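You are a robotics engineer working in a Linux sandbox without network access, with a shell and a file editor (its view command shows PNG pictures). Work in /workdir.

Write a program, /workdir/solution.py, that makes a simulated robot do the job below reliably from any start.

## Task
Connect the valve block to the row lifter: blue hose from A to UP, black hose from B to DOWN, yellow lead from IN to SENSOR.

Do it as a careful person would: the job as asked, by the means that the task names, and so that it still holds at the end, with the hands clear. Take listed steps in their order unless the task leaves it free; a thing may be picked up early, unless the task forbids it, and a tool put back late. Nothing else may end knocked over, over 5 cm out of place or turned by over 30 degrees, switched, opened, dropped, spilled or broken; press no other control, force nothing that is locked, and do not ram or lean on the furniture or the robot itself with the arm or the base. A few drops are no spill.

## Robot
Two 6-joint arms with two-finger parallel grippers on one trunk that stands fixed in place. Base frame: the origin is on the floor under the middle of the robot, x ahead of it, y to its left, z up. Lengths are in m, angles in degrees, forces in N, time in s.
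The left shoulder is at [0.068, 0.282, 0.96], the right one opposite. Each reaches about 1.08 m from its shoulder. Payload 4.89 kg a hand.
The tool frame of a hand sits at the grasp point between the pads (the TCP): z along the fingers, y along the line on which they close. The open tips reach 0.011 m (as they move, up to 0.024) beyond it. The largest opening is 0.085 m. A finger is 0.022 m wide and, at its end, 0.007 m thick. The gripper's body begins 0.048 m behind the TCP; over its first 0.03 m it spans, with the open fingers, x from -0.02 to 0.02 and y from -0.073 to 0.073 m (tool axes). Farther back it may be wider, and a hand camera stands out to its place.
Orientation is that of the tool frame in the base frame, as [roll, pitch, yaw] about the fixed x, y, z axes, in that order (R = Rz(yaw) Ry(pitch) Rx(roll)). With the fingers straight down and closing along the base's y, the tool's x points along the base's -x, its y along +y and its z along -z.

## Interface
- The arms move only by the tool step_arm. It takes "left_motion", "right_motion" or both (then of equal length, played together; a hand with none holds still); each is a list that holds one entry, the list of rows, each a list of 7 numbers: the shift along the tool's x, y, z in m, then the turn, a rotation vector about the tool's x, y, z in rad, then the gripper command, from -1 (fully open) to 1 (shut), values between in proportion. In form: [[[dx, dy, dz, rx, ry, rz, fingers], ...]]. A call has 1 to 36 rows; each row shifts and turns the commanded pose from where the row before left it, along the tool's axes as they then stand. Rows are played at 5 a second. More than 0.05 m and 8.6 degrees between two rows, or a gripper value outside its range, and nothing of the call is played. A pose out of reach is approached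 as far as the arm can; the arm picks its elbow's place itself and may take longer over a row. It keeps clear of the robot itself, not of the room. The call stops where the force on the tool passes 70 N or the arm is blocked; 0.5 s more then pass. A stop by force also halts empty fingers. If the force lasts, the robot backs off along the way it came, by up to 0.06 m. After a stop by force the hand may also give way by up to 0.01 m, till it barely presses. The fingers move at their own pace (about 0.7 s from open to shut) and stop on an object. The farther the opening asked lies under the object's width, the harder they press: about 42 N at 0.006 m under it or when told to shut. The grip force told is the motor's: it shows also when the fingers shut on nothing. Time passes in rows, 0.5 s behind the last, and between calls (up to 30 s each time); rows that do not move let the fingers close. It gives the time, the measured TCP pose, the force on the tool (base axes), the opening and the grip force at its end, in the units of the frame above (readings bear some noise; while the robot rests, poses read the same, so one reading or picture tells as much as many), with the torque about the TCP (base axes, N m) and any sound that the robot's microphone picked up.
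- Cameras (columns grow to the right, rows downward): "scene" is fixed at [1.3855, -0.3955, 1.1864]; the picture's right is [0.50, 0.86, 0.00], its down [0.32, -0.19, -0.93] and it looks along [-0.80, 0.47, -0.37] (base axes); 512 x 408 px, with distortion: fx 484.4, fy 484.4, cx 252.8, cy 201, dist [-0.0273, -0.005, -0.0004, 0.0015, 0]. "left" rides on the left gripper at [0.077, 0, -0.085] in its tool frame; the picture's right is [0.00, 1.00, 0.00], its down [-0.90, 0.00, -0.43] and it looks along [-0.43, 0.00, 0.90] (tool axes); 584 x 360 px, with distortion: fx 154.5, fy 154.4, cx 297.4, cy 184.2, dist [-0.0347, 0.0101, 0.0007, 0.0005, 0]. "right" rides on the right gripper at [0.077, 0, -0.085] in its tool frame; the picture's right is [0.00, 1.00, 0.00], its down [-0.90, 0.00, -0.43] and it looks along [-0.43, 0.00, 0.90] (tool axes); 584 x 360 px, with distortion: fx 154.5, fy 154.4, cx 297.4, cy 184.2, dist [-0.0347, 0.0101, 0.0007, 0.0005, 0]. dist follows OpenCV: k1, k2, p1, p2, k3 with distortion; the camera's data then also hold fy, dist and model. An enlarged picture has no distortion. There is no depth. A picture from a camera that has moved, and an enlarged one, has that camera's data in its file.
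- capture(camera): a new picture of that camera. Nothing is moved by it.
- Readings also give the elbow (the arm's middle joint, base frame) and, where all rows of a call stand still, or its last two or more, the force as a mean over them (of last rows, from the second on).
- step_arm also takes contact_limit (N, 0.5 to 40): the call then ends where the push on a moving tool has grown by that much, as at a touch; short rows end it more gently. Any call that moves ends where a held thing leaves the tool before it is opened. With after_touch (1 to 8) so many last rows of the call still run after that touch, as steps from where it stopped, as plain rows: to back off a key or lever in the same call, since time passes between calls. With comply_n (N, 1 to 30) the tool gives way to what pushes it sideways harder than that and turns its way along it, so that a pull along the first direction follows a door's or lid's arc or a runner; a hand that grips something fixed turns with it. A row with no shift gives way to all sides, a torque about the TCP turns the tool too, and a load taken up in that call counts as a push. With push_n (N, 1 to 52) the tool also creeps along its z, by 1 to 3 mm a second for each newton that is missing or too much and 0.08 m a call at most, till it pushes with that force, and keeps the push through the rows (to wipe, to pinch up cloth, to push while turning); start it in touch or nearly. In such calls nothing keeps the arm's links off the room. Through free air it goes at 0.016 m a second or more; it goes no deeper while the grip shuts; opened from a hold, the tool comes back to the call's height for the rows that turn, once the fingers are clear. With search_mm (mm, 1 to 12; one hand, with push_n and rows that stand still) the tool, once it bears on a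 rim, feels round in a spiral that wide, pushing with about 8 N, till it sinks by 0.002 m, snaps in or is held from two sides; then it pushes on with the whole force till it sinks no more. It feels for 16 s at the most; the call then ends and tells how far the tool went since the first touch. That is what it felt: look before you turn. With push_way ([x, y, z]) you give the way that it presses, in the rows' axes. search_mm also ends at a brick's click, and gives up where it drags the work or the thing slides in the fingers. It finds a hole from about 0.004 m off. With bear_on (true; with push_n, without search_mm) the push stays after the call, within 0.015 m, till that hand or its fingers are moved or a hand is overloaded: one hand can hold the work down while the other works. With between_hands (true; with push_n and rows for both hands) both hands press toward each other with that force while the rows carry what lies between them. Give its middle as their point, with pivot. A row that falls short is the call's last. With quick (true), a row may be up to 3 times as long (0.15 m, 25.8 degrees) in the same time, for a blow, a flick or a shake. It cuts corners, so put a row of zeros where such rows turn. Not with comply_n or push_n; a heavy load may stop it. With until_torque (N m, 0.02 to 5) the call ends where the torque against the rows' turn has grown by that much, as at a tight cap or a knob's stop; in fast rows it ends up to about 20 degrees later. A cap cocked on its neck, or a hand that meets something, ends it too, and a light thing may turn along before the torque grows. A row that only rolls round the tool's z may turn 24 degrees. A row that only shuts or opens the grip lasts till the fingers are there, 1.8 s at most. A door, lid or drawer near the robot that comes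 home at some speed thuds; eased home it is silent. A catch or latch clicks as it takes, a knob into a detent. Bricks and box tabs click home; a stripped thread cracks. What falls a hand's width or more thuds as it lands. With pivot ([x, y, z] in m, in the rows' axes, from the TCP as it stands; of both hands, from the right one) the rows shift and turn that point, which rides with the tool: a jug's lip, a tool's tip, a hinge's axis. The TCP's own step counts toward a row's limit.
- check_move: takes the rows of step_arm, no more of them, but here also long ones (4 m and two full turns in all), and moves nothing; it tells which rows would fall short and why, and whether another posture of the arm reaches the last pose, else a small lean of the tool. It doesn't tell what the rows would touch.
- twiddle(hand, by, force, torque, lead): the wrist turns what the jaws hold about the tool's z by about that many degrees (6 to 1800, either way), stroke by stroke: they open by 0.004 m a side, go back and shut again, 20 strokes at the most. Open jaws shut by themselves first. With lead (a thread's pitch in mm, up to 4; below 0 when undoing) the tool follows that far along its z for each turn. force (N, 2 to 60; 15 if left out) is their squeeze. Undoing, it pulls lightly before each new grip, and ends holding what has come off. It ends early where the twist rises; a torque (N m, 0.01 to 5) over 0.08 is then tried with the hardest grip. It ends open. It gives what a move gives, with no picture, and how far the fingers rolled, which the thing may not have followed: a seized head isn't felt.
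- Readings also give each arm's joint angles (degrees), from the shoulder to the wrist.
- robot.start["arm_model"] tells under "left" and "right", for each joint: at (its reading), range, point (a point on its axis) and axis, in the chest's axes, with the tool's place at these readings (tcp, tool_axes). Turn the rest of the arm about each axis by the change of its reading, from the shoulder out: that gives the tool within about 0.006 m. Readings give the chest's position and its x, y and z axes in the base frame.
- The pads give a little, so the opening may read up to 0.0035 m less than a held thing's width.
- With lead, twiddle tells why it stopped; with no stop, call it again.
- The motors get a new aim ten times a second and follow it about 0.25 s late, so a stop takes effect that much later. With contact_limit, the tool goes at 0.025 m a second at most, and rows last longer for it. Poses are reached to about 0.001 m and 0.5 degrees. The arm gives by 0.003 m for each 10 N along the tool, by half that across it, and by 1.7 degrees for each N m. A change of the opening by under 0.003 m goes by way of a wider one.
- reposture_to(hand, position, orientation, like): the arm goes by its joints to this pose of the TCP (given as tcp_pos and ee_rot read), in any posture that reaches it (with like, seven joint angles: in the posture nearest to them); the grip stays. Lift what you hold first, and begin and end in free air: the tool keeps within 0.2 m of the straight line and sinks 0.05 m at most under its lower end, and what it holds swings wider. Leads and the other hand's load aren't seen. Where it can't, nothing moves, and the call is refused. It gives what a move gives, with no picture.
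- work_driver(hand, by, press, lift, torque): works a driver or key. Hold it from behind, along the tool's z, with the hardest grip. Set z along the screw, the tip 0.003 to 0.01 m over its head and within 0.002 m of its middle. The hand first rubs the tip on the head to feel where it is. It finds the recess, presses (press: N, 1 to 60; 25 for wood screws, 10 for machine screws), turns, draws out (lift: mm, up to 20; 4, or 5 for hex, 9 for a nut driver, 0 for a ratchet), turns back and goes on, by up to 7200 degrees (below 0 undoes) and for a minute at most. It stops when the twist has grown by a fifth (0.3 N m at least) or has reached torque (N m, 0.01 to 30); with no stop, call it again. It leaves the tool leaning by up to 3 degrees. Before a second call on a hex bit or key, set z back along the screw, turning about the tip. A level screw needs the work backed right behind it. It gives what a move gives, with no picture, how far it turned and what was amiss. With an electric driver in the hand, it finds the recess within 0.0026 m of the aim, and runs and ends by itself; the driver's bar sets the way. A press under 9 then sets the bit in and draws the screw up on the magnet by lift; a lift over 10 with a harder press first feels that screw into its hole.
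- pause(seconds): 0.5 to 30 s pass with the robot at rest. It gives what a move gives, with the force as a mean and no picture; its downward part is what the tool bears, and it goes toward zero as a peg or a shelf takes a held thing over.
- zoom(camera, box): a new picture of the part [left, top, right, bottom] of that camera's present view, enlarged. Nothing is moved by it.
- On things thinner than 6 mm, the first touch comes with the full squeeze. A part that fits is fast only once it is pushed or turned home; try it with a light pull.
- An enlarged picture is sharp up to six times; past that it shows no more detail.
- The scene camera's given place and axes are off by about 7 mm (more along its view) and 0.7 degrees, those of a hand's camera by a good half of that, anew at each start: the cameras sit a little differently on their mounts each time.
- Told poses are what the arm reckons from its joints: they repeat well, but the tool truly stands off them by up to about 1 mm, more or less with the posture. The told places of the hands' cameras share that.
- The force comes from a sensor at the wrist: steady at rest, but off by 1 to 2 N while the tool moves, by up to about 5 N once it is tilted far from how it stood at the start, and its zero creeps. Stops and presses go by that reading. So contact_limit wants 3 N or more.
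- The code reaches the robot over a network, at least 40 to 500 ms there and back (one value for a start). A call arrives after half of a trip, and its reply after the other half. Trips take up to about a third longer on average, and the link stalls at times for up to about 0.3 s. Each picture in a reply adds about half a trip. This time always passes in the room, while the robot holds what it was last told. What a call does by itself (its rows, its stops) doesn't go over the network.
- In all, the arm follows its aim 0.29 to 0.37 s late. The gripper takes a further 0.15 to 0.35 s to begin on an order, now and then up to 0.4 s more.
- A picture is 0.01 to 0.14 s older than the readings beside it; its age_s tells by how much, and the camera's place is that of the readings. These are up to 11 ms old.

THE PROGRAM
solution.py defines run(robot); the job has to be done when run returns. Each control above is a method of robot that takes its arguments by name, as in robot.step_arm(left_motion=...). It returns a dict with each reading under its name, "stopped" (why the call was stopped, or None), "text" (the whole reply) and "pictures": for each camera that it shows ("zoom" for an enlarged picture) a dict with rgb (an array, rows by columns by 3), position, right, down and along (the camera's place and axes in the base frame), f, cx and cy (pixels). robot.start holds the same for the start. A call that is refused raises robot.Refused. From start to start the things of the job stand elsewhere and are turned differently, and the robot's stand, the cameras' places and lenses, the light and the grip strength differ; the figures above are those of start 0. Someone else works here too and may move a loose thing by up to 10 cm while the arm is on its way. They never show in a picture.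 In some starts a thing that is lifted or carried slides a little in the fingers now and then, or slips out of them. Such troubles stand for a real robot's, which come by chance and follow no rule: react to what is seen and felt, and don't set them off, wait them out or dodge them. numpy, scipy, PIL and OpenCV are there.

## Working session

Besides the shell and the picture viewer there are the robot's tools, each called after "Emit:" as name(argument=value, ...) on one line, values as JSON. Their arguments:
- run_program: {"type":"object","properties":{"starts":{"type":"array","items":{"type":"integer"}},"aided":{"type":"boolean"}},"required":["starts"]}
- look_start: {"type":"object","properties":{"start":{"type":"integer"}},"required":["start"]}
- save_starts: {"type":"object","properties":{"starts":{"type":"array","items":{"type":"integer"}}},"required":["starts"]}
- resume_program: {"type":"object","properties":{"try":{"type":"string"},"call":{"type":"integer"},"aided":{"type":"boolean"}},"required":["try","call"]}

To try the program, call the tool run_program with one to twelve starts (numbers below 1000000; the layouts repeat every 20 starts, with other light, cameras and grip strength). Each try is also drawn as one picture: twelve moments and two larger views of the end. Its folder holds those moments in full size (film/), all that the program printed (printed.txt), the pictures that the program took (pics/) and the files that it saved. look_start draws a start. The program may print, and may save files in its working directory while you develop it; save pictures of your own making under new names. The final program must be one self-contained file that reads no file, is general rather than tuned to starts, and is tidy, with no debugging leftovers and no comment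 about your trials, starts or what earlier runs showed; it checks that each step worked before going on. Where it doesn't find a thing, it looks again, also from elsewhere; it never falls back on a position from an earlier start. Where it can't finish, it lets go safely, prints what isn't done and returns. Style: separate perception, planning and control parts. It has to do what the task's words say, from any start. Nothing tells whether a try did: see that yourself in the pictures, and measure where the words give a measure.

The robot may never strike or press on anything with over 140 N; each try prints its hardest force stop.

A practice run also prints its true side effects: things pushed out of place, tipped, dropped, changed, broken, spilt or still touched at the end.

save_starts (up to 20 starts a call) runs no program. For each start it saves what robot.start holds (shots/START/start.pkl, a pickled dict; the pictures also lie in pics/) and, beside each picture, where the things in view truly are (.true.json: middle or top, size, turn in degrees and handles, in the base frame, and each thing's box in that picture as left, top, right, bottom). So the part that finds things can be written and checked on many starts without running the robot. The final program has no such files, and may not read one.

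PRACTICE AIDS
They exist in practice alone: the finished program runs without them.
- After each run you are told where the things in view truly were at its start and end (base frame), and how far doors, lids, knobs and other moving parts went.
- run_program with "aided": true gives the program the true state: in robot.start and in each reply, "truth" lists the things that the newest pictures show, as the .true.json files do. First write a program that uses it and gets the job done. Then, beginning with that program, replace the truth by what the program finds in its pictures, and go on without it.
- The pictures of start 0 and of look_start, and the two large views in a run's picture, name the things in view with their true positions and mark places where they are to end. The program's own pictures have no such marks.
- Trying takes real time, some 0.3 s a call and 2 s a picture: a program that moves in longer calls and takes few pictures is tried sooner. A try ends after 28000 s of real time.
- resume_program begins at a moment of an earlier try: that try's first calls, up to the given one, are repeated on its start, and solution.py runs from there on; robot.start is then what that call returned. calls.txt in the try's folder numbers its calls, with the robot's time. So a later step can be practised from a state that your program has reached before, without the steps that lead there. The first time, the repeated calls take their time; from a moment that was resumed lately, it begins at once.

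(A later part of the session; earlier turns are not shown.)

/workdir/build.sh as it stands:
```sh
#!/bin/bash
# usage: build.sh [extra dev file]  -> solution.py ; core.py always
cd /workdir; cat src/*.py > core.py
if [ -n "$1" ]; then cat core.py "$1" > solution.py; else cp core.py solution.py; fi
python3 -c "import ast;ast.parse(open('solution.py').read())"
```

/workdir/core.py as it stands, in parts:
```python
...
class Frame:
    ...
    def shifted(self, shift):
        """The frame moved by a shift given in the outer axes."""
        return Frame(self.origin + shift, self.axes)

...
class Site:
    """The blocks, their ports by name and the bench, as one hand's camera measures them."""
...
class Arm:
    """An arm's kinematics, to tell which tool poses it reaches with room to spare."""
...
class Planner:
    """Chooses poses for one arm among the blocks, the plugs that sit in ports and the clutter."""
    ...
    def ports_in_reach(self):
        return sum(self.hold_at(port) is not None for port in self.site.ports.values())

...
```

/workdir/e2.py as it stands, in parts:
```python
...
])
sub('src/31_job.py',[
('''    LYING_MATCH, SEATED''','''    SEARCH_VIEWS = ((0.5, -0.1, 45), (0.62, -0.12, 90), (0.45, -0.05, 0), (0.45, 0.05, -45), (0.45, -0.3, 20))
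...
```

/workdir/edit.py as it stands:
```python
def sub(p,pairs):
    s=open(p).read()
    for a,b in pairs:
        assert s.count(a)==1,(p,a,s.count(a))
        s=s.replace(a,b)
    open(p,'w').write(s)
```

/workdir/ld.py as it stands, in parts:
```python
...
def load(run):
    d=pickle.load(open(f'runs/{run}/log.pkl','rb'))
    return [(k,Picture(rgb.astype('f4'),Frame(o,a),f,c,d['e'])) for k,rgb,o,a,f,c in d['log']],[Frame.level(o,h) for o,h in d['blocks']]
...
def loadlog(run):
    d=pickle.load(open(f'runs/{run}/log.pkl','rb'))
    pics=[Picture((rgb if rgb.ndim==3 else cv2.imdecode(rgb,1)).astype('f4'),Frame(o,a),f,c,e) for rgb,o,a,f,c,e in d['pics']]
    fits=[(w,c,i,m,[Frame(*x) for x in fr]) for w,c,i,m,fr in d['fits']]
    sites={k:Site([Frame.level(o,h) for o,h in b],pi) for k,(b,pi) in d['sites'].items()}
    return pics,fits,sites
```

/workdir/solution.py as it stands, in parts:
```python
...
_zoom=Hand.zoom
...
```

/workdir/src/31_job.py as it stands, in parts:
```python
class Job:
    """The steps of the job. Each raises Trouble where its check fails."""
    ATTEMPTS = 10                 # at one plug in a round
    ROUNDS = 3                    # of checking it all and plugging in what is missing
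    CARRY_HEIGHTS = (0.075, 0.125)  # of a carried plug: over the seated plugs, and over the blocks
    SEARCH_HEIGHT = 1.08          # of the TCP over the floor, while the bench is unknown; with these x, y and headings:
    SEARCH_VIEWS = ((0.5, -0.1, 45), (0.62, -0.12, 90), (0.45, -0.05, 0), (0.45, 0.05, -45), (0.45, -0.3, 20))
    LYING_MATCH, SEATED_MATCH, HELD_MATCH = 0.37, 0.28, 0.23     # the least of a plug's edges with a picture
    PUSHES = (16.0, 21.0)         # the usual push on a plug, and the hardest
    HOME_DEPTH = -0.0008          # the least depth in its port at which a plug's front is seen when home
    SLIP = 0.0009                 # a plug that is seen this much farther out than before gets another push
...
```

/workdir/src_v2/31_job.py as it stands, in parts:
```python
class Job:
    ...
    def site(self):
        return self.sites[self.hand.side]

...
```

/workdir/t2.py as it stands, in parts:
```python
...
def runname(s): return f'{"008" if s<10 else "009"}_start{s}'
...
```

```bash
cd /workdir && python3 - <<'EOF'
from edit import sub
sub('src/31_job.py',[("ATTEMPTS = 10 ","ATTEMPTS = 14 ")])
EOF
./build.sh; cat > t27.py <<'EOF'
from t2 import *
import pickle
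for s in range(20):
    pics,_,sites=loadlog(runname(s)); site=sites['right']
    st=pickle.load(open(f'shots/{s}/start.pkl','rb'))
    arms={k:Arm(st,k) for k in ('right','left')}
    out=[]
    if s in (0,1,2,9):
      for dx,dy in ((0,0),(0.05,0),(0.1,0),(0,0.05),(0,0.1),(0.07,0.07),(-0.07,0),(0,-0.1),(0.07,-0.07)):
        S=Site([b.shifted(np.array([dx,dy,0])) for b in site.blocks],site.port_indices)
        out.append((dx,dy,[Planner(a,S,[]).ports_in_reach() for a in arms.values()]))
    print(s,np.round(site.bench.origin,3),round(site.bench.heading,1),site.port_indices,out)
EOF
python3 t27.py
```

```text
0 [0.694 0.146 0.719] 90.0 {'A': np.int64(0), 'B': np.int64(1), 'IN': np.int64(2), 'DOWN': np.int64(3), 'UP': np.int64(4), 'SENSOR': np.int64(5)} [(0, 0, [6, 6]), (0.05, 0, [5, 6]), (0.1, 0, [4, 6]), (0, 0.05, [6, 6]), (0, 0.1, [5, 6]), (0.07, 0.07, [4, 6]), (-0.07, 0, [6, 6]), (0, -0.1, [6, 6]), (0.07, -0.07, [6, 5])]
1 [0.7   0.    0.719] 45.2 {'DOWN': np.int64(0), 'UP': np.int64(1), 'SENSOR': np.int64(2), 'A': np.int64(3), 'B': np.int64(4), 'IN': np.int64(5)} [(0, 0, [6, 6]), (0.05, 0, [6, 6]), (0.1, 0, [6, 5]), (0, 0.05, [6, 6]), (0, 0.1, [6, 6]), (0.07, 0.07, [6, 6]), (-0.07, 0, [6, 6]), (0, -0.1, [6, 5]), (0.07, -0.07, [6, 5])]
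2 [0.737 0.037 0.721] 44.9 {'A': np.int64(0), 'B': np.int64(1), 'IN': np.int64(2), 'DOWN': np.int64(3), 'UP': np.int64(4), 'SENSOR': np.int64(5)} [(0, 0, [6, 6]), (0.05, 0, [6, 6]), (0.1, 0, [6, 5]), (0, 0.05, [6, 6]), (0, 0.1, [6, 6]), (0.07, 0.07, [6, 6]), (-0.07, 0, [6, 6]), (0, -0.1, [6, 5]), (0.07, -0.07, [6, 4])]
3 [0.736 0.037 0.72 ] 45.2 {'A': np.int64(0), 'B': np.int64(1), 'IN': np.int64(2), 'DOWN': np.int64(3), 'UP': np.int64(4), 'SENSOR': np.int64(5)} []
4 [ 0.666 -0.036  0.72 ] 45.0 {'A': np.int64(0), 'B': np.int64(1), 'IN': np.int64(2), 'DOWN': np.int64(3), 'UP': np.int64(4), 'SENSOR': np.int64(5)} []
5 [ 0.668 -0.034  0.72 ] 44.9 {'A': np.int64(0), 'B': np.int64(1), 'IN': np.int64(2), 'DOWN': np.int64(3), 'UP': np.int64(4), 'SENSOR': np.int64(5)} []
6 [0.702 0.071 0.72 ] 44.6 {'A': np.int64(0), 'B': np.int64(1), 'IN': np.int64(2), 'DOWN': np.int64(3), 'UP': np.int64(4), 'SENSOR': np.int64(5)} []
7 [0.739 0.035 0.72 ] 45.0 {'DOWN': np.int64(0), 'UP': np.int64(1), 'SENSOR': np.int64(2), 'A': np.int64(3), 'B': np.int64(4), 'IN': np.int64(5)} []
8 [0.737 0.037 0.72 ] 45.0 {'DOWN': np.int64(0), 'UP': np.int64(1), 'SENSOR': np.int64(2), 'A': np.int64(3), 'B': np.int64(4), 'IN': np.int64(5)} []
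9 [0.7   0.001 0.719] 45.1 {'DOWN': np.int64(0), 'UP': np.int64(1), 'SENSOR': np.int64(2), 'A': np.int64(3), 'B': np.int64(4), 'IN': np.int64(5)} [(0, 0, [6, 6]), (0.05, 0, [6, 6]), (0.1, 0, [6, 5]), (0, 0.05, [6, 6]), (0, 0.1, [6, 6]), (0.07, 0.07, [6, 6]), (-0.07, 0, [6, 6]), (0, -0.1, [6, 5]), (0.07, -0.07, [6, 5])]
10 [0.737 0.038 0.72 ] 44.9 {'A': np.int64(0), 'B': np.int64(1), 'IN': np.int64(2), 'DOWN': np.int64(3), 'UP': np.int64(4), 'SENSOR': np.int64(5)} []
11 [ 0.736 -0.035  0.72 ] 45.0 {'DOWN': np.int64(0), 'UP': np.int64(1), 'SENSOR': np.int64(2), 'A': np.int64(3), 'B': np.int64(4), 'IN': np.int64(5)} []
12 [0.736 0.036 0.719] 45.2 {'DOWN': np.int64(0), 'UP': np.int64(1), 'SENSOR': np.int64(2), 'A': np.int64(3), 'B': np.int64(4), 'IN': np.int64(5)} []
13 [0.737 0.038 0.721] 44.8 {'DOWN': np.int64(0), 'UP': np.int64(1), 'SENSOR': np.int64(2), 'A': np.int64(3), 'B': np.int64(4), 'IN': np.int64(5)} []
14 [0.667 0.036 0.72 ] 45.2 {'DOWN': np.int64(0), 'UP': np.int64(1), 'SENSOR': np.int64(2), 'A': np.int64(3), 'B': np.int64(4), 'IN': np.int64(5)} []
15 [0.736 0.036 0.72 ] 45.2 {'A': np.int64(0), 'B': np.int64(1), 'IN': np.int64(2), 'DOWN': np.int64(3), 'UP': np.int64(4), 'SENSOR': np.int64(5)} []
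16 [0.736 0.037 0.719] 44.6 {'DOWN': np.int64(0), 'UP': np.int64(1), 'SENSOR': np.int64(2), 'A': np.int64(3), 'B': np.int64(4), 'IN': np.int64(5)} []
17 [0.702 0.072 0.719] 45.1 {'A': np.int64(0), 'B': np.int64(1), 'IN': np.int64(2), 'DOWN': np.int64(3), 'UP': np.int64(4), 'SENSOR': np.int64(5)} []
18 [0.666 0.036 0.72 ] 45.2 {'A': np.int64(0), 'B': np.int64(1), 'IN': np.int64(2), 'DOWN': np.int64(3), 'UP': np.int64(4), 'SENSOR': np.int64(5)} []
19 [0.738 0.035 0.721] 45.0 {'DOWN': np.int64(0), 'UP': np.int64(1), 'SENSOR': np.int64(2), 'A': np.int64(3), 'B': np.int64(4), 'IN': np.int64(5)} []
```

```bash
cd /workdir && ./build.sh && cmp core.py solution.py && grep -n "open(\|pickle\|truth\|development" solution.py; wc -l solution.py
```

```text
1480:    def bring_into_open(self, colour, found, port):
1684:                self.bring_into_open(colour, found, port)
1734 solution.py
```

Emit:
run_program(starts=[200,201,202,203,204,205,206,207,208,209])

```text
start 200: the program ran to its end; ended at 686 s after 368 calls; force stops 0; side effects: none; picture: runs/022_start200/film.png
truly, at the start (base frame, m): blue air hose middle [0.767, 0.051, 0.722]; blue hose plug middle [0.533, 0.103, 0.727], turned 53.0 degrees; blue hose plug middle [1.004, 0.078, 0.727], turned -59.0 degrees; black air hose middle [0.712, -0.031, 0.723]; black hose plug middle [0.476, 0.017, 0.727], turned 57.0 degrees; black hose plug middle [0.95, 0.004, 0.727], turned -58.0 degrees; yellow sensor lead middle [0.627, -0.01, 0.722]; yellow lead plug middle [0.403, -0.026, 0.727], turned 57.0 degrees; yellow lead plug middle [0.857, 0.058, 0.727], turned -59.0 degrees; hook-up chart middle [0.651, 0.364, 0.853], turned 12.0 degrees
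truly, at the end (base frame, m): blue air hose middle [0.671, 0.06, 0.735]; blue hose plug middle [0.485, 0.136, 0.758], turned 0.0 degrees; blue hose plug middle [0.855, 0.136, 0.758], turned 0.0 degrees; black air hose middle [0.673, 0.025, 0.735]; black hose plug middle [0.535, 0.136, 0.758], turned 0.0 degrees; black hose plug middle [0.805, 0.136, 0.758], turned 0.0 degrees; yellow sensor lead middle [0.733, 0.042, 0.738]; yellow lead plug middle [0.585, 0.136, 0.758], turned 0.0 degrees; yellow lead plug middle [0.905, 0.136, 0.758], turned 0.0 degrees
Laying the yellow plug for IN aside: the fingers hold no plug: they stand 0.0 mm apart
All six plugs are home.

start 201: the program ran to its end; ended at 569 s after 300 calls; force stops 0; side effects: none; picture: runs/022_start201/film.png
truly, at the start (base frame, m): blue air hose middle [0.508, -0.085, 0.722]; blue hose plug middle [0.407, 0.132, 0.727], turned 1.0 degrees; blue hose plug middle [0.675, -0.257, 0.727], turned -111.0 degrees; black air hose middle [0.58, 0.002, 0.722]; black hose plug middle [0.449, 0.202, 0.727], turned 9.0 degrees; black hose plug middle [0.77, -0.143, 0.727], turned -103.0 degrees; yellow sensor lead middle [0.644, -0.087, 0.723]; yellow lead plug middle [0.507, 0.109, 0.728], turned 11.0 degrees; yellow lead plug middle [0.836, -0.229, 0.727], turned -102.0 degrees; hook-up chart middle [0.806, 0.247, 0.853], turned -27.0 degrees
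truly, at the end (base frame, m): blue air hose middle [0.621, -0.047, 0.741]; blue hose plug middle [0.545, 0.142, 0.758], turned -45.0 degrees; blue hose plug middle [0.807, -0.12, 0.758], turned -45.0 degrees; black air hose middle [0.594, -0.062, 0.735]; black hose plug middle [0.58, 0.107, 0.758], turned -45.0 degrees; black hose plug middle [0.771, -0.084, 0.758], turned -45.0 degrees; yellow sensor lead middle [0.658, -0.111, 0.737]; yellow lead plug middle [0.616, 0.071, 0.758], turned -44.0 degrees; yellow lead plug middle [0.842, -0.155, 0.758], turned -45.0 degrees
All six plugs are home.

start 202: the program ran to its end; ended at 623 s after 315 calls; force stops 0; side effects: none; picture: runs/022_start202/film.png
truly, at the start (base frame, m): blue air hose middle [0.771, -0.108, 0.722]; blue hose plug middle [0.629, 0.084, 0.727], turned 12.0 degrees; blue hose plug middle [0.969, -0.243, 0.727], turned -100.0 degrees; black air hose middle [0.619, 0.074, 0.723]; black hose plug middle [0.51, 0.289, 0.727], turned 4.0 degrees; black hose plug middle [0.798, -0.084, 0.727], turned -108.0 degrees; yellow sensor lead middle [0.643, -0.032, 0.723]; yellow lead plug middle [0.489, 0.151, 0.727], turned 16.0 degrees; yellow lead plug middle [0.848, -0.156, 0.728], turned -97.0 degrees; hook-up chart middle [0.875, 0.272, 0.853], turned -48.0 degrees
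truly, at the end (base frame, m): blue air hose middle [0.655, -0.008, 0.736]; blue hose plug middle [0.581, 0.177, 0.758], turned -45.0 degrees; blue hose plug middle [0.842, -0.084, 0.758], turned -45.0 degrees; black air hose middle [0.623, -0.02, 0.738]; black hose plug middle [0.616, 0.142, 0.758], turned -45.0 degrees; black hose plug middle [0.807, -0.049, 0.758], turned 135.0 degrees; yellow sensor lead middle [0.691, -0.075, 0.739]; yellow lead plug middle [0.651, 0.107, 0.758], turned -45.0 degrees; yellow lead plug middle [0.878, -0.12, 0.758], turned -45.0 degrees
All six plugs are home.

start 203: the program ran to its end; ended at 560 s after 297 calls; force stops 0; side effects: none; picture: runs/022_start203/film.png
truly, at the start (base frame, m): blue air hose middle [0.743, -0.069, 0.722]; blue hose plug middle [0.588, 0.113, 0.727], turned 16.0 degrees; blue hose plug middle [0.95, -0.19, 0.727], turned -96.0 degrees; black air hose middle [0.594, 0.032, 0.723]; black hose plug middle [0.444, 0.22, 0.727], turned 17.0 degrees; black hose plug middle [0.796, -0.095, 0.727], turned -98.0 degrees; yellow sensor lead middle [0.637, -0.016, 0.724]; yellow lead plug middle [0.513, 0.182, 0.727], turned 2.0 degrees; yellow lead plug middle [0.827, -0.166, 0.727], turned -109.0 degrees; hook-up chart middle [0.891, 0.253, 0.853], turned -29.0 degrees
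truly, at the end (base frame, m): blue air hose middle [0.658, -0.008, 0.735]; blue hose plug middle [0.581, 0.177, 0.758], turned -45.0 degrees; blue hose plug middle [0.842, -0.085, 0.758], turned -44.0 degrees; black air hose middle [0.645, -0.038, 0.737]; black hose plug middle [0.616, 0.142, 0.758], turned -45.0 degrees; black hose plug middle [0.807, -0.049, 0.758], turned -45.0 degrees; yellow sensor lead middle [0.687, -0.066, 0.74]; yellow lead plug middle [0.651, 0.107, 0.758], turned -45.0 degrees; yellow lead plug middle [0.877, -0.12, 0.758], turned -45.0 degrees
All six plugs are home.

start 204: the program ran to its end; ended at 885 s after 416 calls; force stops 0; side effects: none; picture: runs/022_start204/film.png
truly, at the start (base frame, m): blue air hose middle [0.517, -0.218, 0.722]; blue hose plug middle [0.382, -0.021, 0.727], turned 10.0 degrees; blue hose plug middle [0.709, -0.36, 0.727], turned -102.0 degrees; black air hose middle [0.481, -0.093, 0.722]; black hose plug middle [0.351, 0.108, 0.727], turned 8.0 degrees; black hose plug middle [0.669, -0.24, 0.727], turned -104.0 degrees; yellow sensor lead middle [0.56, 0.009, 0.722]; yellow lead plug middle [0.461, 0.226, 0.727], turned 0.0 degrees; yellow lead plug middle [0.725, -0.164, 0.727], turned -112.0 degrees; hook-up chart middle [0.854, 0.114, 0.853], turned -57.0 degrees
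truly, at the end (base frame, m): blue air hose middle [0.578, -0.078, 0.736]; blue hose plug middle [0.51, 0.107, 0.758], turned -45.0 degrees; blue hose plug middle [0.771, -0.155, 0.758], turned -46.0 degrees; black air hose middle [0.561, -0.103, 0.736]; black hose plug middle [0.545, 0.071, 0.758], turned -45.0 degrees; black hose plug middle [0.736, -0.12, 0.758], turned -45.0 degrees; yellow sensor lead middle [0.632, -0.103, 0.748]; yellow lead plug middle [0.581, 0.036, 0.758], turned 135.0 degrees; yellow lead plug middle [0.807, -0.19, 0.758], turned 135.0 degrees
All six plugs are home.

start 205: the program ran to its end; ended at 584 s after 335 calls; force stops 0; side effects: none; picture: runs/022_start205/film.png
truly, at the start (base frame, m): blue air hose middle [0.47, -0.161, 0.722]; blue hose plug middle [0.347, 0.044, 0.727], turned 6.0 degrees; blue hose plug middle [0.653, -0.315, 0.727], turned -106.0 degrees; black air hose middle [0.565, -0.136, 0.722]; black hose plug middle [0.427, 0.059, 0.727], turned 11.0 degrees; black hose plug middle [0.759, -0.275, 0.727], turned -101.0 degrees; yellow sensor lead middle [0.543, -0.048, 0.722]; yellow lead plug middle [0.409, 0.15, 0.727], turned 7.0 degrees; yellow lead plug middle [0.721, -0.204, 0.727], turned -105.0 degrees; hook-up chart middle [0.843, 0.21, 0.853], turned -44.0 degrees
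truly, at the end (base frame, m): blue air hose middle [0.585, -0.081, 0.735]; blue hose plug middle [0.51, 0.107, 0.758], turned -45.0 degrees; blue hose plug middle [0.771, -0.155, 0.758], turned -45.0 degrees; black air hose middle [0.561, -0.104, 0.736]; black hose plug middle [0.545, 0.071, 0.758], turned -45.0 degrees; black hose plug middle [0.736, -0.12, 0.758], turned -45.0 degrees; yellow sensor lead middle [0.634, -0.141, 0.736]; yellow lead plug middle [0.58, 0.036, 0.758], turned -45.0 degrees; yellow lead plug middle [0.807, -0.19, 0.758], turned -45.0 degrees
All six plugs are home.

start 206: the program ran to its end; ended at 582 s after 294 calls; force stops 0; side effects: none; picture: runs/022_start206/film.png
truly, at the start (base frame, m): blue air hose middle [0.55, -0.107, 0.722]; blue hose plug middle [0.42, 0.094, 0.727], turned 9.0 degrees; blue hose plug middle [0.739, -0.254, 0.727], turned -103.0 degrees; black air hose middle [0.602, -0.052, 0.722]; black hose plug middle [0.465, 0.144, 0.727], turned 10.0 degrees; black hose plug middle [0.795, -0.193, 0.727], turned -102.0 degrees; yellow sensor lead middle [0.661, -0.015, 0.722]; yellow lead plug middle [0.515, 0.175, 0.727], turned 13.0 degrees; yellow lead plug middle [0.861, -0.146, 0.727], turned -99.0 degrees; hook-up chart middle [0.865, 0.332, 0.853], turned -53.0 degrees
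truly, at the end (base frame, m): blue air hose middle [0.618, 0.025, 0.742]; blue hose plug middle [0.545, 0.213, 0.758], turned -45.0 degrees; blue hose plug middle [0.807, -0.049, 0.758], turned -45.0 degrees; black air hose middle [0.596, 0.003, 0.736]; black hose plug middle [0.581, 0.177, 0.758], turned -45.0 degrees; black hose plug middle [0.771, -0.014, 0.758], turned -45.0 degrees; yellow sensor lead middle [0.661, -0.044, 0.733]; yellow lead plug middle [0.616, 0.142, 0.758], turned -45.0 degrees; yellow lead plug middle [0.842, -0.084, 0.757], turned -44.0 degrees
All six plugs are home.

start 207: the program ran to its end; ended at 680 s after 361 calls; force stops 0; side effects: none; picture: runs/022_start207/film.png
truly, at the start (base frame, m): blue air hose middle [0.549, -0.089, 0.722]; blue hose plug middle [0.43, 0.119, 0.727], turned 5.0 degrees; blue hose plug middle [0.729, -0.246, 0.727], turned -107.0 degrees; black air hose middle [0.628, -0.07, 0.723]; black hose plug middle [0.512, 0.127, 0.728], turned -6.0 degrees; black hose plug middle [0.828, -0.203, 0.727], turned -104.0 degrees; yellow sensor lead middle [0.581, 0.012, 0.722]; yellow lead plug middle [0.44, 0.203, 0.727], turned 10.0 degrees; yellow lead plug middle [0.777, -0.129, 0.727], turned -104.0 degrees; hook-up chart middle [0.9, 0.266, 0.853], turned -53.0 degrees
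truly, at the end (base frame, m): blue air hose middle [0.657, -0.016, 0.741]; blue hose plug middle [0.581, 0.177, 0.758], turned -44.0 degrees; blue hose plug middle [0.842, -0.084, 0.758], turned -46.0 degrees; black air hose middle [0.667, -0.035, 0.736]; black hose plug middle [0.616, 0.142, 0.758], turned -45.0 degrees; black hose plug middle [0.807, -0.049, 0.758], turned -45.0 degrees; yellow sensor lead middle [0.691, -0.057, 0.738]; yellow lead plug middle [0.651, 0.107, 0.758], turned -45.0 degrees; yellow lead plug middle [0.878, -0.12, 0.758], turned -45.0 degrees
All six plugs are home.

start 208: the program ran to its end; ended at 510 s after 275 calls; force stops 0; side effects: none; picture: runs/022_start208/film.png
truly, at the start (base frame, m): blue air hose middle [0.592, 0.042, 0.725]; blue hose plug middle [0.456, 0.242, 0.727], turned 10.0 degrees; blue hose plug middle [0.787, -0.095, 0.727], turned -102.0 degrees; black air hose middle [0.612, -0.074, 0.722]; black hose plug middle [0.486, 0.13, 0.727], turned 7.0 degrees; black hose plug middle [0.797, -0.225, 0.727], turned -105.0 degrees; yellow sensor lead middle [0.676, -0.035, 0.722]; yellow lead plug middle [0.546, 0.166, 0.727], turned 8.0 degrees; yellow lead plug middle [0.864, -0.183, 0.727], turned -104.0 degrees; hook-up chart middle [0.914, 0.161, 0.853], turned -59.0 degrees
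truly, at the end (base frame, m): blue air hose middle [0.659, -0.011, 0.737]; blue hose plug middle [0.581, 0.177, 0.758], turned -45.0 degrees; blue hose plug middle [0.842, -0.084, 0.758], turned -45.0 degrees; black air hose middle [0.631, -0.033, 0.736]; black hose plug middle [0.616, 0.142, 0.758], turned -45.0 degrees; black hose plug middle [0.807, -0.049, 0.758], turned -45.0 degrees; yellow sensor lead middle [0.694, -0.062, 0.736]; yellow lead plug middle [0.651, 0.107, 0.758], turned -45.0 degrees; yellow lead plug middle [0.877, -0.12, 0.758], turned -45.0 degrees
All six plugs are home.

start 209: the program ran to its end; ended at 939 s after 487 calls; force stops 0; side effects: none; picture: runs/022_start209/film.png
truly, at the start (base frame, m): blue air hose middle [0.568, -0.032, 0.723]; blue hose plug middle [0.412, 0.149, 0.727], turned 16.0 degrees; blue hose plug middle [0.775, -0.153, 0.728], turned -96.0 degrees; black air hose middle [0.728, -0.111, 0.726]; black hose plug middle [0.571, 0.074, 0.727], turned 18.0 degrees; black hose plug middle [0.938, -0.222, 0.727], turned -95.0 degrees; yellow sensor lead middle [0.645, -0.059, 0.722]; yellow lead plug middle [0.502, 0.133, 0.727], turned 12.0 degrees; yellow lead plug middle [0.842, -0.194, 0.727], turned -100.0 degrees; hook-up chart middle [0.806, 0.264, 0.853], turned -32.0 degrees
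truly, at the end (base frame, m): blue air hose middle [0.62, -0.046, 0.738]; blue hose plug middle [0.545, 0.142, 0.758], turned -45.0 degrees; blue hose plug middle [0.807, -0.12, 0.758], turned -45.0 degrees; black air hose middle [0.611, -0.083, 0.736]; black hose plug middle [0.58, 0.106, 0.758], turned -45.0 degrees; black hose plug middle [0.771, -0.085, 0.758], turned -45.0 degrees; yellow sensor lead middle [0.654, -0.087, 0.744]; yellow lead plug middle [0.616, 0.071, 0.757], turned -44.0 degrees; yellow lead plug middle [0.841, -0.155, 0.759], turned 135.0 degrees
Laying the yellow plug for IN aside: the fingers hold no plug: they stand 0.0 mm apart
The black plug for DOWN: the fingers hold no plug: they stand 12.0 mm apart
The black plug for DOWN: the fingers hold no plug: they stand 10.1 mm apart
The black plug for DOWN: the plug could not be carried to its place
The black plug for DOWN: the plug could not be carried to its place
The blue plug in UP needs another push
All six plugs are home.
```

Emit:
run_program(starts=[210,211,212,213,214,215,216,217,218,219])

```text
start 210: the program ran to its end; ended at 528 s after 291 calls; force stops 0; side effects: none; picture: runs/023_start210/film.png
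truly, at the start (base frame, m): blue air hose middle [0.58, -0.124, 0.722]; blue hose plug middle [0.458, 0.082, 0.727], turned 6.0 degrees; blue hose plug middle [0.763, -0.278, 0.727], turned -106.0 degrees; black air hose middle [0.573, 0.047, 0.722]; black hose plug middle [0.491, 0.272, 0.727], turned -4.0 degrees; black hose plug middle [0.727, -0.136, 0.727], turned -115.0 degrees; yellow sensor lead middle [0.68, -0.047, 0.722]; yellow lead plug middle [0.548, 0.155, 0.727], turned 11.0 degrees; yellow lead plug middle [0.866, -0.195, 0.727], turned -103.0 degrees; hook-up chart middle [0.824, 0.233, 0.853], turned -53.0 degrees
truly, at the end (base frame, m): blue air hose middle [0.656, -0.01, 0.743]; blue hose plug middle [0.581, 0.177, 0.758], turned -45.0 degrees; blue hose plug middle [0.842, -0.084, 0.758], turned -45.0 degrees; black air hose middle [0.623, -0.024, 0.738]; black hose plug middle [0.615, 0.141, 0.758], turned -45.0 degrees; black hose plug middle [0.807, -0.049, 0.758], turned -44.0 degrees; yellow sensor lead middle [0.694, -0.076, 0.734]; yellow lead plug middle [0.651, 0.107, 0.758], turned -45.0 degrees; yellow lead plug middle [0.878, -0.12, 0.758], turned -45.0 degrees
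The black plug for B: the fingers hold no plug: they stand 0.0 mm apart
All six plugs are home.

start 211: the program ran to its end; ended at 526 s after 296 calls; force stops 0; side effects: none; picture: runs/023_start211/film.png
truly, at the start (base frame, m): blue air hose middle [0.568, -0.077, 0.722]; blue hose plug middle [0.472, 0.142, 0.727], turned 3.0 degrees; blue hose plug middle [0.714, -0.257, 0.727], turned -109.0 degrees; black air hose middle [0.533, -0.088, 0.723]; black hose plug middle [0.365, 0.084, 0.727], turned 27.0 degrees; black hose plug middle [0.743, -0.151, 0.727], turned -63.0 degrees; yellow sensor lead middle [0.62, -0.085, 0.723]; yellow lead plug middle [0.437, 0.056, 0.727], turned 22.0 degrees; yellow lead plug middle [0.823, -0.207, 0.727], turned -104.0 degrees
truly, at the end (base frame, m): blue air hose middle [0.656, -0.08, 0.742]; blue hose plug middle [0.581, 0.107, 0.758], turned -45.0 degrees; blue hose plug middle [0.842, -0.155, 0.758], turned -45.0 degrees; black air hose middle [0.632, -0.104, 0.737]; black hose plug middle [0.616, 0.071, 0.758], turned -45.0 degrees; black hose plug middle [0.807, -0.12, 0.758], turned -45.0 degrees; yellow sensor lead middle [0.691, -0.141, 0.734]; yellow lead plug middle [0.651, 0.036, 0.758], turned -45.0 degrees; yellow lead plug middle [0.877, -0.19, 0.758], turned -45.0 degrees
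All six plugs are home.

start 212: the program ran to its end; ended at 623 s after 324 calls; force stops 0; side effects: none; picture: runs/023_start212/film.png
truly, at the start (base frame, m): blue air hose middle [0.686, -0.104, 0.723]; blue hose plug middle [0.588, 0.115, 0.727], turned 1.0 degrees; blue hose plug middle [0.847, -0.271, 0.727], turned -103.0 degrees; black air hose middle [0.637, -0.077, 0.722]; black hose plug middle [0.496, 0.123, 0.727], turned 26.0 degrees; black hose plug middle [0.817, -0.206, 0.727], turned -84.0 degrees; yellow sensor lead middle [0.568, -0.035, 0.724]; yellow lead plug middle [0.389, 0.128, 0.727], turned 29.0 degrees; yellow lead plug middle [0.787, -0.12, 0.728], turned -82.0 degrees; hook-up chart middle [0.872, 0.231, 0.853], turned -35.0 degrees
truly, at the end (base frame, m): blue air hose middle [0.653, -0.011, 0.74]; blue hose plug middle [0.581, 0.177, 0.758], turned -45.0 degrees; blue hose plug middle [0.842, -0.084, 0.758], turned -45.0 degrees; black air hose middle [0.655, -0.039, 0.734]; black hose plug middle [0.616, 0.142, 0.758], turned -45.0 degrees; black hose plug middle [0.807, -0.049, 0.758], turned -45.0 degrees; yellow sensor lead middle [0.703, -0.078, 0.735]; yellow lead plug middle [0.651, 0.106, 0.759], turned -46.0 degrees; yellow lead plug middle [0.878, -0.12, 0.758], turned -45.0 degrees
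All six plugs are home.

start 213: the program ran to its end; ended at 612 s after 301 calls; force stops 0; side effects: none; picture: runs/023_start213/film.png
truly, at the start (base frame, m): blue air hose middle [0.5, -0.056, 0.722]; blue hose plug middle [0.369, 0.144, 0.727], turned 9.0 degrees; blue hose plug middle [0.69, -0.201, 0.727], turned -103.0 degrees; black air hose middle [0.585, -0.046, 0.722]; black hose plug middle [0.45, 0.151, 0.727], turned 10.0 degrees; black hose plug middle [0.778, -0.188, 0.727], turned -102.0 degrees; yellow sensor lead middle [0.691, -0.071, 0.722]; yellow lead plug middle [0.549, 0.122, 0.727], turned 12.0 degrees; yellow lead plug middle [0.888, -0.206, 0.727], turned -100.0 degrees
truly, at the end (base frame, m): blue air hose middle [0.656, -0.009, 0.735]; blue hose plug middle [0.581, 0.177, 0.758], turned -45.0 degrees; blue hose plug middle [0.842, -0.084, 0.758], turned -45.0 degrees; black air hose middle [0.63, -0.031, 0.736]; black hose plug middle [0.616, 0.142, 0.758], turned -45.0 degrees; black hose plug middle [0.807, -0.049, 0.758], turned -45.0 degrees; yellow sensor lead middle [0.711, -0.075, 0.735]; yellow lead plug middle [0.651, 0.107, 0.758], turned -45.0 degrees; yellow lead plug middle [0.877, -0.12, 0.758], turned -45.0 degrees
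The blue plug for UP: the fingers hold no plug: they stand 0.0 mm apart
All six plugs are home.

start 214: the program ran to its end; ended at 769 s after 410 calls; force stops 0; side effects: none; picture: runs/023_start214/film.png
truly, at the start (base frame, m): blue air hose middle [0.655, -0.091, 0.723]; blue hose plug middle [0.534, 0.109, 0.727], turned 3.0 degrees; blue hose plug middle [0.839, -0.244, 0.727], turned -108.0 degrees; black air hose middle [0.531, -0.002, 0.722]; black hose plug middle [0.431, 0.216, 0.727], turned 0.0 degrees; black hose plug middle [0.695, -0.175, 0.727], turned -112.0 degrees; yellow sensor lead middle [0.609, -0.044, 0.724]; yellow lead plug middle [0.469, 0.147, 0.727], turned 11.0 degrees; yellow lead plug middle [0.803, -0.181, 0.727], turned -99.0 degrees; hook-up chart middle [0.808, 0.194, 0.853], turned -41.0 degrees; new cartridge middle [1.01, -0.326, 0.768], turned -45.0 degrees
truly, at the end (base frame, m): blue air hose middle [0.586, -0.008, 0.735]; blue hose plug middle [0.51, 0.177, 0.758], turned -44.0 degrees; blue hose plug middle [0.771, -0.084, 0.758], turned -45.0 degrees; black air hose middle [0.585, -0.047, 0.737]; black hose plug middle [0.545, 0.141, 0.758], turned -44.0 degrees; black hose plug middle [0.736, -0.049, 0.758], turned -45.0 degrees; yellow sensor lead middle [0.621, -0.067, 0.74]; yellow lead plug middle [0.581, 0.107, 0.758], turned -45.0 degrees; yellow lead plug middle [0.807, -0.12, 0.758], turned -45.0 degrees
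The blue plug for UP: the fingers hold no plug: they stand 0.0 mm apart
The blue plug for UP: the fingers hold no plug: they stand 1.6 mm apart
The yellow plug for SENSOR: the fingers met something 6 mm before the grasp
The yellow plug for SENSOR: the fingers hold no plug: they stand 0.4 mm apart
The yellow plug for SENSOR: the fingers hold no plug: they stand 0.0 mm apart
All six plugs are home.

start 215: the program ran to its end; ended at 681 s after 373 calls; force stops 0; side effects: none; picture: runs/023_start215/film.png
truly, at the start (base frame, m): blue air hose middle [0.544, -0.107, 0.722]; blue hose plug middle [0.41, 0.092, 0.727], turned 9.0 degrees; blue hose plug middle [0.735, -0.251, 0.727], turned -103.0 degrees; black air hose middle [0.723, -0.087, 0.722]; black hose plug middle [0.585, 0.109, 0.727], turned 11.0 degrees; black hose plug middle [0.917, -0.226, 0.727], turned -101.0 degrees; yellow sensor lead middle [0.557, 0.016, 0.722]; yellow lead plug middle [0.434, 0.221, 0.727], turned 7.0 degrees; yellow lead plug middle [0.741, -0.137, 0.727], turned -105.0 degrees; hook-up chart middle [0.839, 0.228, 0.853], turned -57.0 degrees
truly, at the end (base frame, m): blue air hose middle [0.655, -0.008, 0.737]; blue hose plug middle [0.581, 0.177, 0.758], turned -43.0 degrees; blue hose plug middle [0.842, -0.084, 0.758], turned -46.0 degrees; black air hose middle [0.642, -0.032, 0.734]; black hose plug middle [0.615, 0.142, 0.758], turned -45.0 degrees; black hose plug middle [0.807, -0.049, 0.758], turned -45.0 degrees; yellow sensor lead middle [0.692, -0.069, 0.735]; yellow lead plug middle [0.651, 0.107, 0.758], turned -45.0 degrees; yellow lead plug middle [0.877, -0.12, 0.758], turned -45.0 degrees
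The yellow plug for IN: the fingers hold no plug: they stand 10.5 mm apart
The yellow plug for IN: the fingers hold no plug: they stand 20.5 mm apart
All six plugs are home.

start 216: the program ran to its end; ended at 588 s after 293 calls; force stops 0; side effects: none; picture: runs/023_start216/film.png
truly, at the start (base frame, m): blue air hose middle [0.531, -0.103, 0.722]; blue hose plug middle [0.391, 0.092, 0.727], turned 11.0 degrees; blue hose plug middle [0.727, -0.24, 0.727], turned -101.0 degrees; black air hose middle [0.574, -0.035, 0.722]; black hose plug middle [0.445, 0.167, 0.727], turned 8.0 degrees; black hose plug middle [0.761, -0.183, 0.727], turned -104.0 degrees; yellow sensor lead middle [0.648, -0.01, 0.722]; yellow lead plug middle [0.52, 0.192, 0.727], turned 8.0 degrees; yellow lead plug middle [0.836, -0.158, 0.727], turned -104.0 degrees; hook-up chart middle [0.83, 0.26, 0.853], turned -62.0 degrees
truly, at the end (base frame, m): blue air hose middle [0.656, -0.012, 0.742]; blue hose plug middle [0.58, 0.177, 0.758], turned -44.0 degrees; blue hose plug middle [0.842, -0.084, 0.758], turned -45.0 degrees; black air hose middle [0.64, -0.034, 0.738]; black hose plug middle [0.616, 0.142, 0.758], turned -45.0 degrees; black hose plug middle [0.807, -0.049, 0.758], turned -45.0 degrees; yellow sensor lead middle [0.689, -0.075, 0.736]; yellow lead plug middle [0.651, 0.107, 0.758], turned -45.0 degrees; yellow lead plug middle [0.878, -0.12, 0.758], turned -45.0 degrees
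The black plug for DOWN: the fingers hold no plug: they stand 0.0 mm apart
All six plugs are home.

start 217: the program ran to its end; ended at 680 s after 341 calls; force stops 0; side effects: none; picture: runs/023_start217/film.png
truly, at the start (base frame, m): blue air hose middle [0.52, -0.052, 0.722]; blue hose plug middle [0.389, 0.149, 0.727], turned 9.0 degrees; blue hose plug middle [0.709, -0.198, 0.727], turned -103.0 degrees; black air hose middle [0.646, -0.075, 0.722]; black hose plug middle [0.487, 0.104, 0.727], turned 17.0 degrees; black hose plug middle [0.854, -0.192, 0.727], turned -95.0 degrees; yellow sensor lead middle [0.615, 0.009, 0.722]; yellow lead plug middle [0.46, 0.189, 0.727], turned 12.0 degrees; yellow lead plug middle [0.799, -0.14, 0.727], turned -100.0 degrees; hook-up chart middle [0.876, 0.199, 0.853], turned -36.0 degrees
truly, at the end (base frame, m): blue air hose middle [0.621, 0.026, 0.736]; blue hose plug middle [0.545, 0.213, 0.758], turned -45.0 degrees; blue hose plug middle [0.807, -0.049, 0.758], turned -45.0 degrees; black air hose middle [0.596, 0.003, 0.736]; black hose plug middle [0.581, 0.177, 0.758], turned -45.0 degrees; black hose plug middle [0.771, -0.014, 0.758], turned -45.0 degrees; yellow sensor lead middle [0.675, -0.038, 0.735]; yellow lead plug middle [0.616, 0.142, 0.758], turned -45.0 degrees; yellow lead plug middle [0.842, -0.084, 0.758], turned -45.0 degrees
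All six plugs are home.

start 218: the program ran to its end; ended at 598 s after 327 calls; force stops 0; side effects: none; picture: runs/023_start218/film.png
truly, at the start (base frame, m): blue air hose middle [0.475, -0.106, 0.722]; blue hose plug middle [0.344, 0.094, 0.727], turned 9.0 degrees; blue hose plug middle [0.665, -0.252, 0.727], turned -103.0 degrees; black air hose middle [0.544, -0.073, 0.722]; black hose plug middle [0.403, 0.121, 0.727], turned 12.0 degrees; black hose plug middle [0.74, -0.21, 0.727], turned -100.0 degrees; yellow sensor lead middle [0.624, -0.055, 0.722]; yellow lead plug middle [0.492, 0.145, 0.727], turned 9.0 degrees; yellow lead plug middle [0.813, -0.201, 0.727], turned -103.0 degrees; hook-up chart middle [0.87, 0.144, 0.853], turned -39.0 degrees
truly, at the end (base frame, m): blue air hose middle [0.588, -0.012, 0.736]; blue hose plug middle [0.51, 0.177, 0.758], turned -45.0 degrees; blue hose plug middle [0.771, -0.084, 0.758], turned -45.0 degrees; black air hose middle [0.561, -0.033, 0.736]; black hose plug middle [0.545, 0.142, 0.758], turned -45.0 degrees; black hose plug middle [0.736, -0.049, 0.758], turned -45.0 degrees; yellow sensor lead middle [0.622, -0.062, 0.736]; yellow lead plug middle [0.581, 0.106, 0.758], turned -44.0 degrees; yellow lead plug middle [0.807, -0.12, 0.758], turned -45.0 degrees
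The yellow plug for IN: the yellow plug was not made out in the fingers
All six plugs are home.

start 219: the program ran to its end; ended at 621 s after 297 calls; force stops 0; side effects: none; picture: runs/023_start219/film.png
truly, at the start (base frame, m): blue air hose middle [0.562, 0.005, 0.723]; blue hose plug middle [0.383, 0.163, 0.727], turned 24.0 degrees; blue hose plug middle [0.783, -0.075, 0.728], turned -80.0 degrees; black air hose middle [0.597, -0.086, 0.723]; black hose plug middle [0.451, 0.102, 0.728], turned 13.0 degrees; black hose plug middle [0.798, -0.216, 0.727], turned -98.0 degrees; yellow sensor lead middle [0.694, -0.059, 0.722]; yellow lead plug middle [0.544, 0.126, 0.727], turned 15.0 degrees; yellow lead plug middle [0.896, -0.187, 0.727], turned -98.0 degrees; hook-up chart middle [0.848, 0.257, 0.853], turned -48.0 degrees
truly, at the end (base frame, m): blue air hose middle [0.656, -0.009, 0.742]; blue hose plug middle [0.581, 0.177, 0.758], turned -45.0 degrees; blue hose plug middle [0.842, -0.084, 0.758], turned -45.0 degrees; black air hose middle [0.631, -0.032, 0.736]; black hose plug middle [0.616, 0.142, 0.758], turned -45.0 degrees; black hose plug middle [0.807, -0.049, 0.758], turned -45.0 degrees; yellow sensor lead middle [0.693, -0.074, 0.734]; yellow lead plug middle [0.651, 0.107, 0.758], turned -45.0 degrees; yellow lead plug middle [0.878, -0.12, 0.758], turned -44.0 degrees
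All six plugs are home.
```

```bash
cd /workdir && ls runs/023_start210/pics | tail -30; tail -32 runs/023_start210/calls.txt | cut -c1-200; grep -n -i "click\|snap" runs/023_start210/calls.txt | cut -c1-200
```

```text
244_zoom.json
244_zoom.png
248_zoom.json
248_zoom.png
253_zoom.json
253_zoom.png
270_zoom.json
270_zoom.png
275_zoom.json
275_zoom.png
277_zoom.json
277_zoom.png
280_zoom.json
280_zoom.png
286_zoom.json
286_zoom.png
303_zoom.json
303_zoom.png
307_zoom.json
307_zoom.png
311_zoom.json
311_zoom.png
315_zoom.json
315_zoom.png
319_zoom.json
319_zoom.png
324_zoom.json
324_zoom.png
329_zoom.json
329_zoom.png
260 477.1 s step_arm
261 479.5 s step_arm
262 481.3 s step_arm
263 481.4 s zoom
264 483.5 s step_arm
265 485.2 s step_arm
266 485.3 s zoom
267 487.6 s step_arm
268 490.7 s step_arm
269 492.0 s step_arm
270 492.1 s zoom
271 494.3 s step_arm
272 497.0 s step_arm
273 498.4 s step_arm
274 498.5 s zoom
275 500.7 s step_arm
276 502.1 s step_arm
277 505.0 s step_arm
278 505.1 s zoom
279 507.3 s step_arm
280 510.4 s step_arm
281 511.8 s step_arm
282 511.9 s zoom
283 514.0 s step_arm
284 515.3 s step_arm
285 518.9 s step_arm
286 520.2 s step_arm
287 520.3 s zoom
288 522.5 s step_arm
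289 523.9 s step_arm
290 526.8 s step_arm
291 528.2 s step_arm
```

View /workdir/runs/023_start214/film.png

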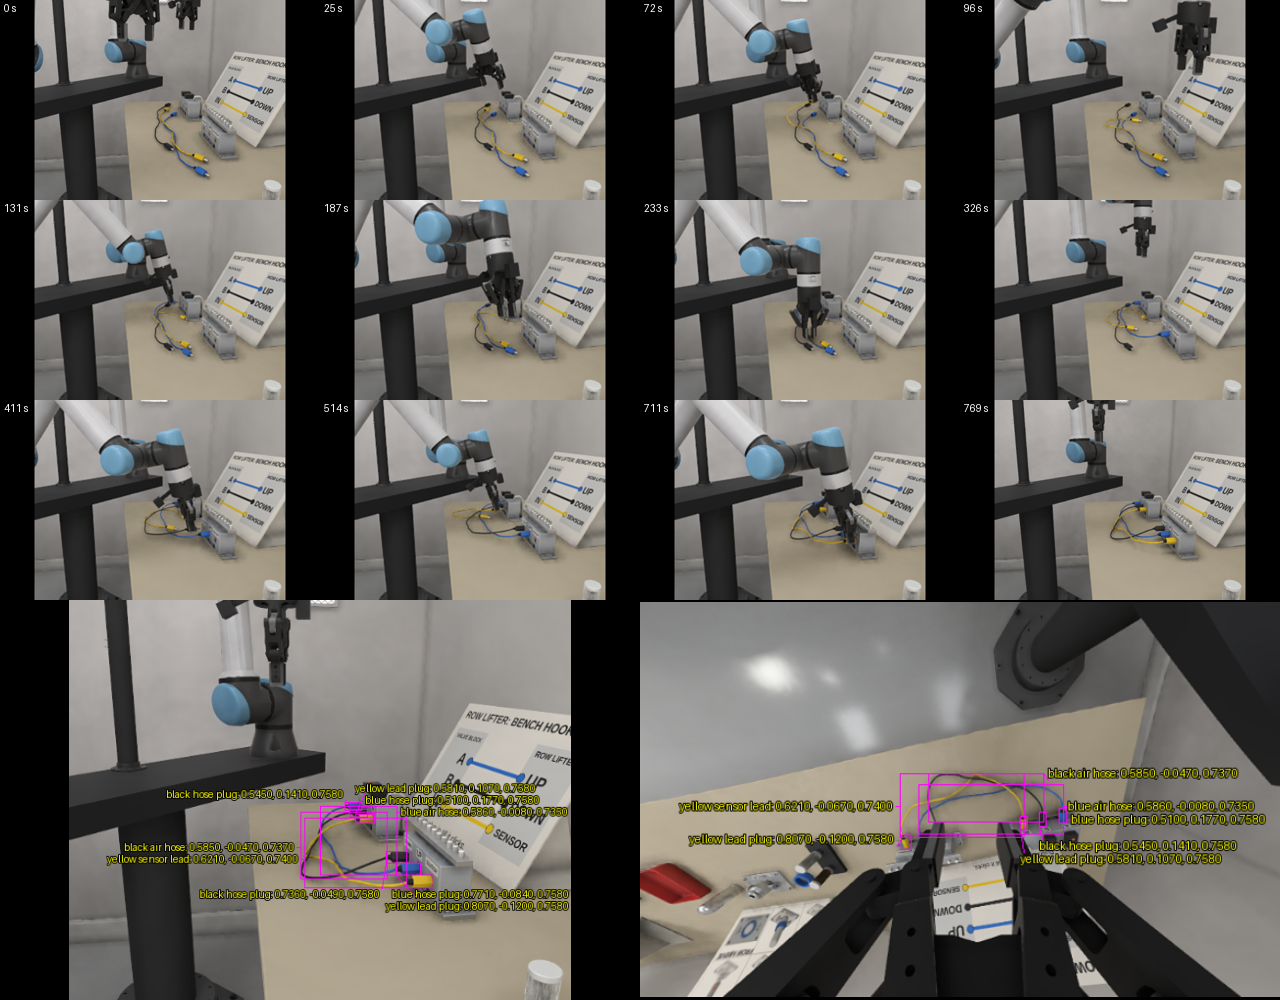

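```bash
cd /workdir && python3 - <<'EOF'
import cv2,numpy as np
ims=[cv2.imread(f'runs/023_start210/pics/{i}_zoom.png') for i in (307,311,315,319,324,329)]
cv2.imwrite('v/a.png',np.vstack([np.hstack(ims[i:i+2]) for i in (0,2,4)]))
EOF
cmp solution.py runs/023_start210/solution.py && echo same; grep -n -i "start [0-9]\|trial\|debug\|TODO" solution.py; python3 -c "
import re
s=open('/workdir/solution.py').read()
print(max(map(len,s.splitlines())), [l for l in s.splitlines() if 'print(' in l])"
```

```text
same
120 ['                print(f"{what}: {trouble}")', '                    print(f"The {colour} plug in {name} needs another push")', '            print(f"Stopped: {trouble}")', '    print(f"Not done: {missing}" if missing else "All six plugs are home.")']
```

View /workdir/v/a.png

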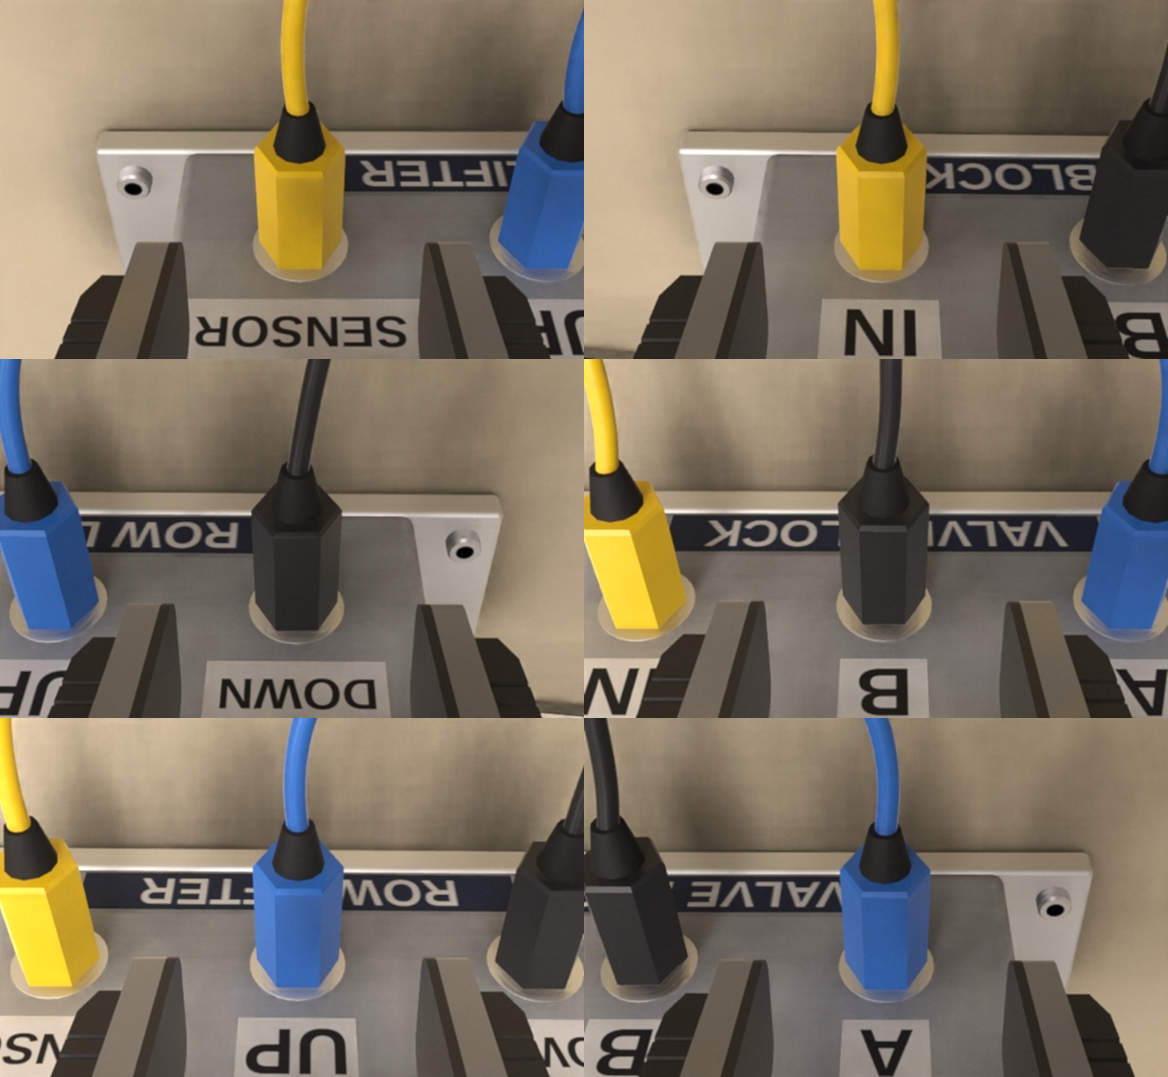

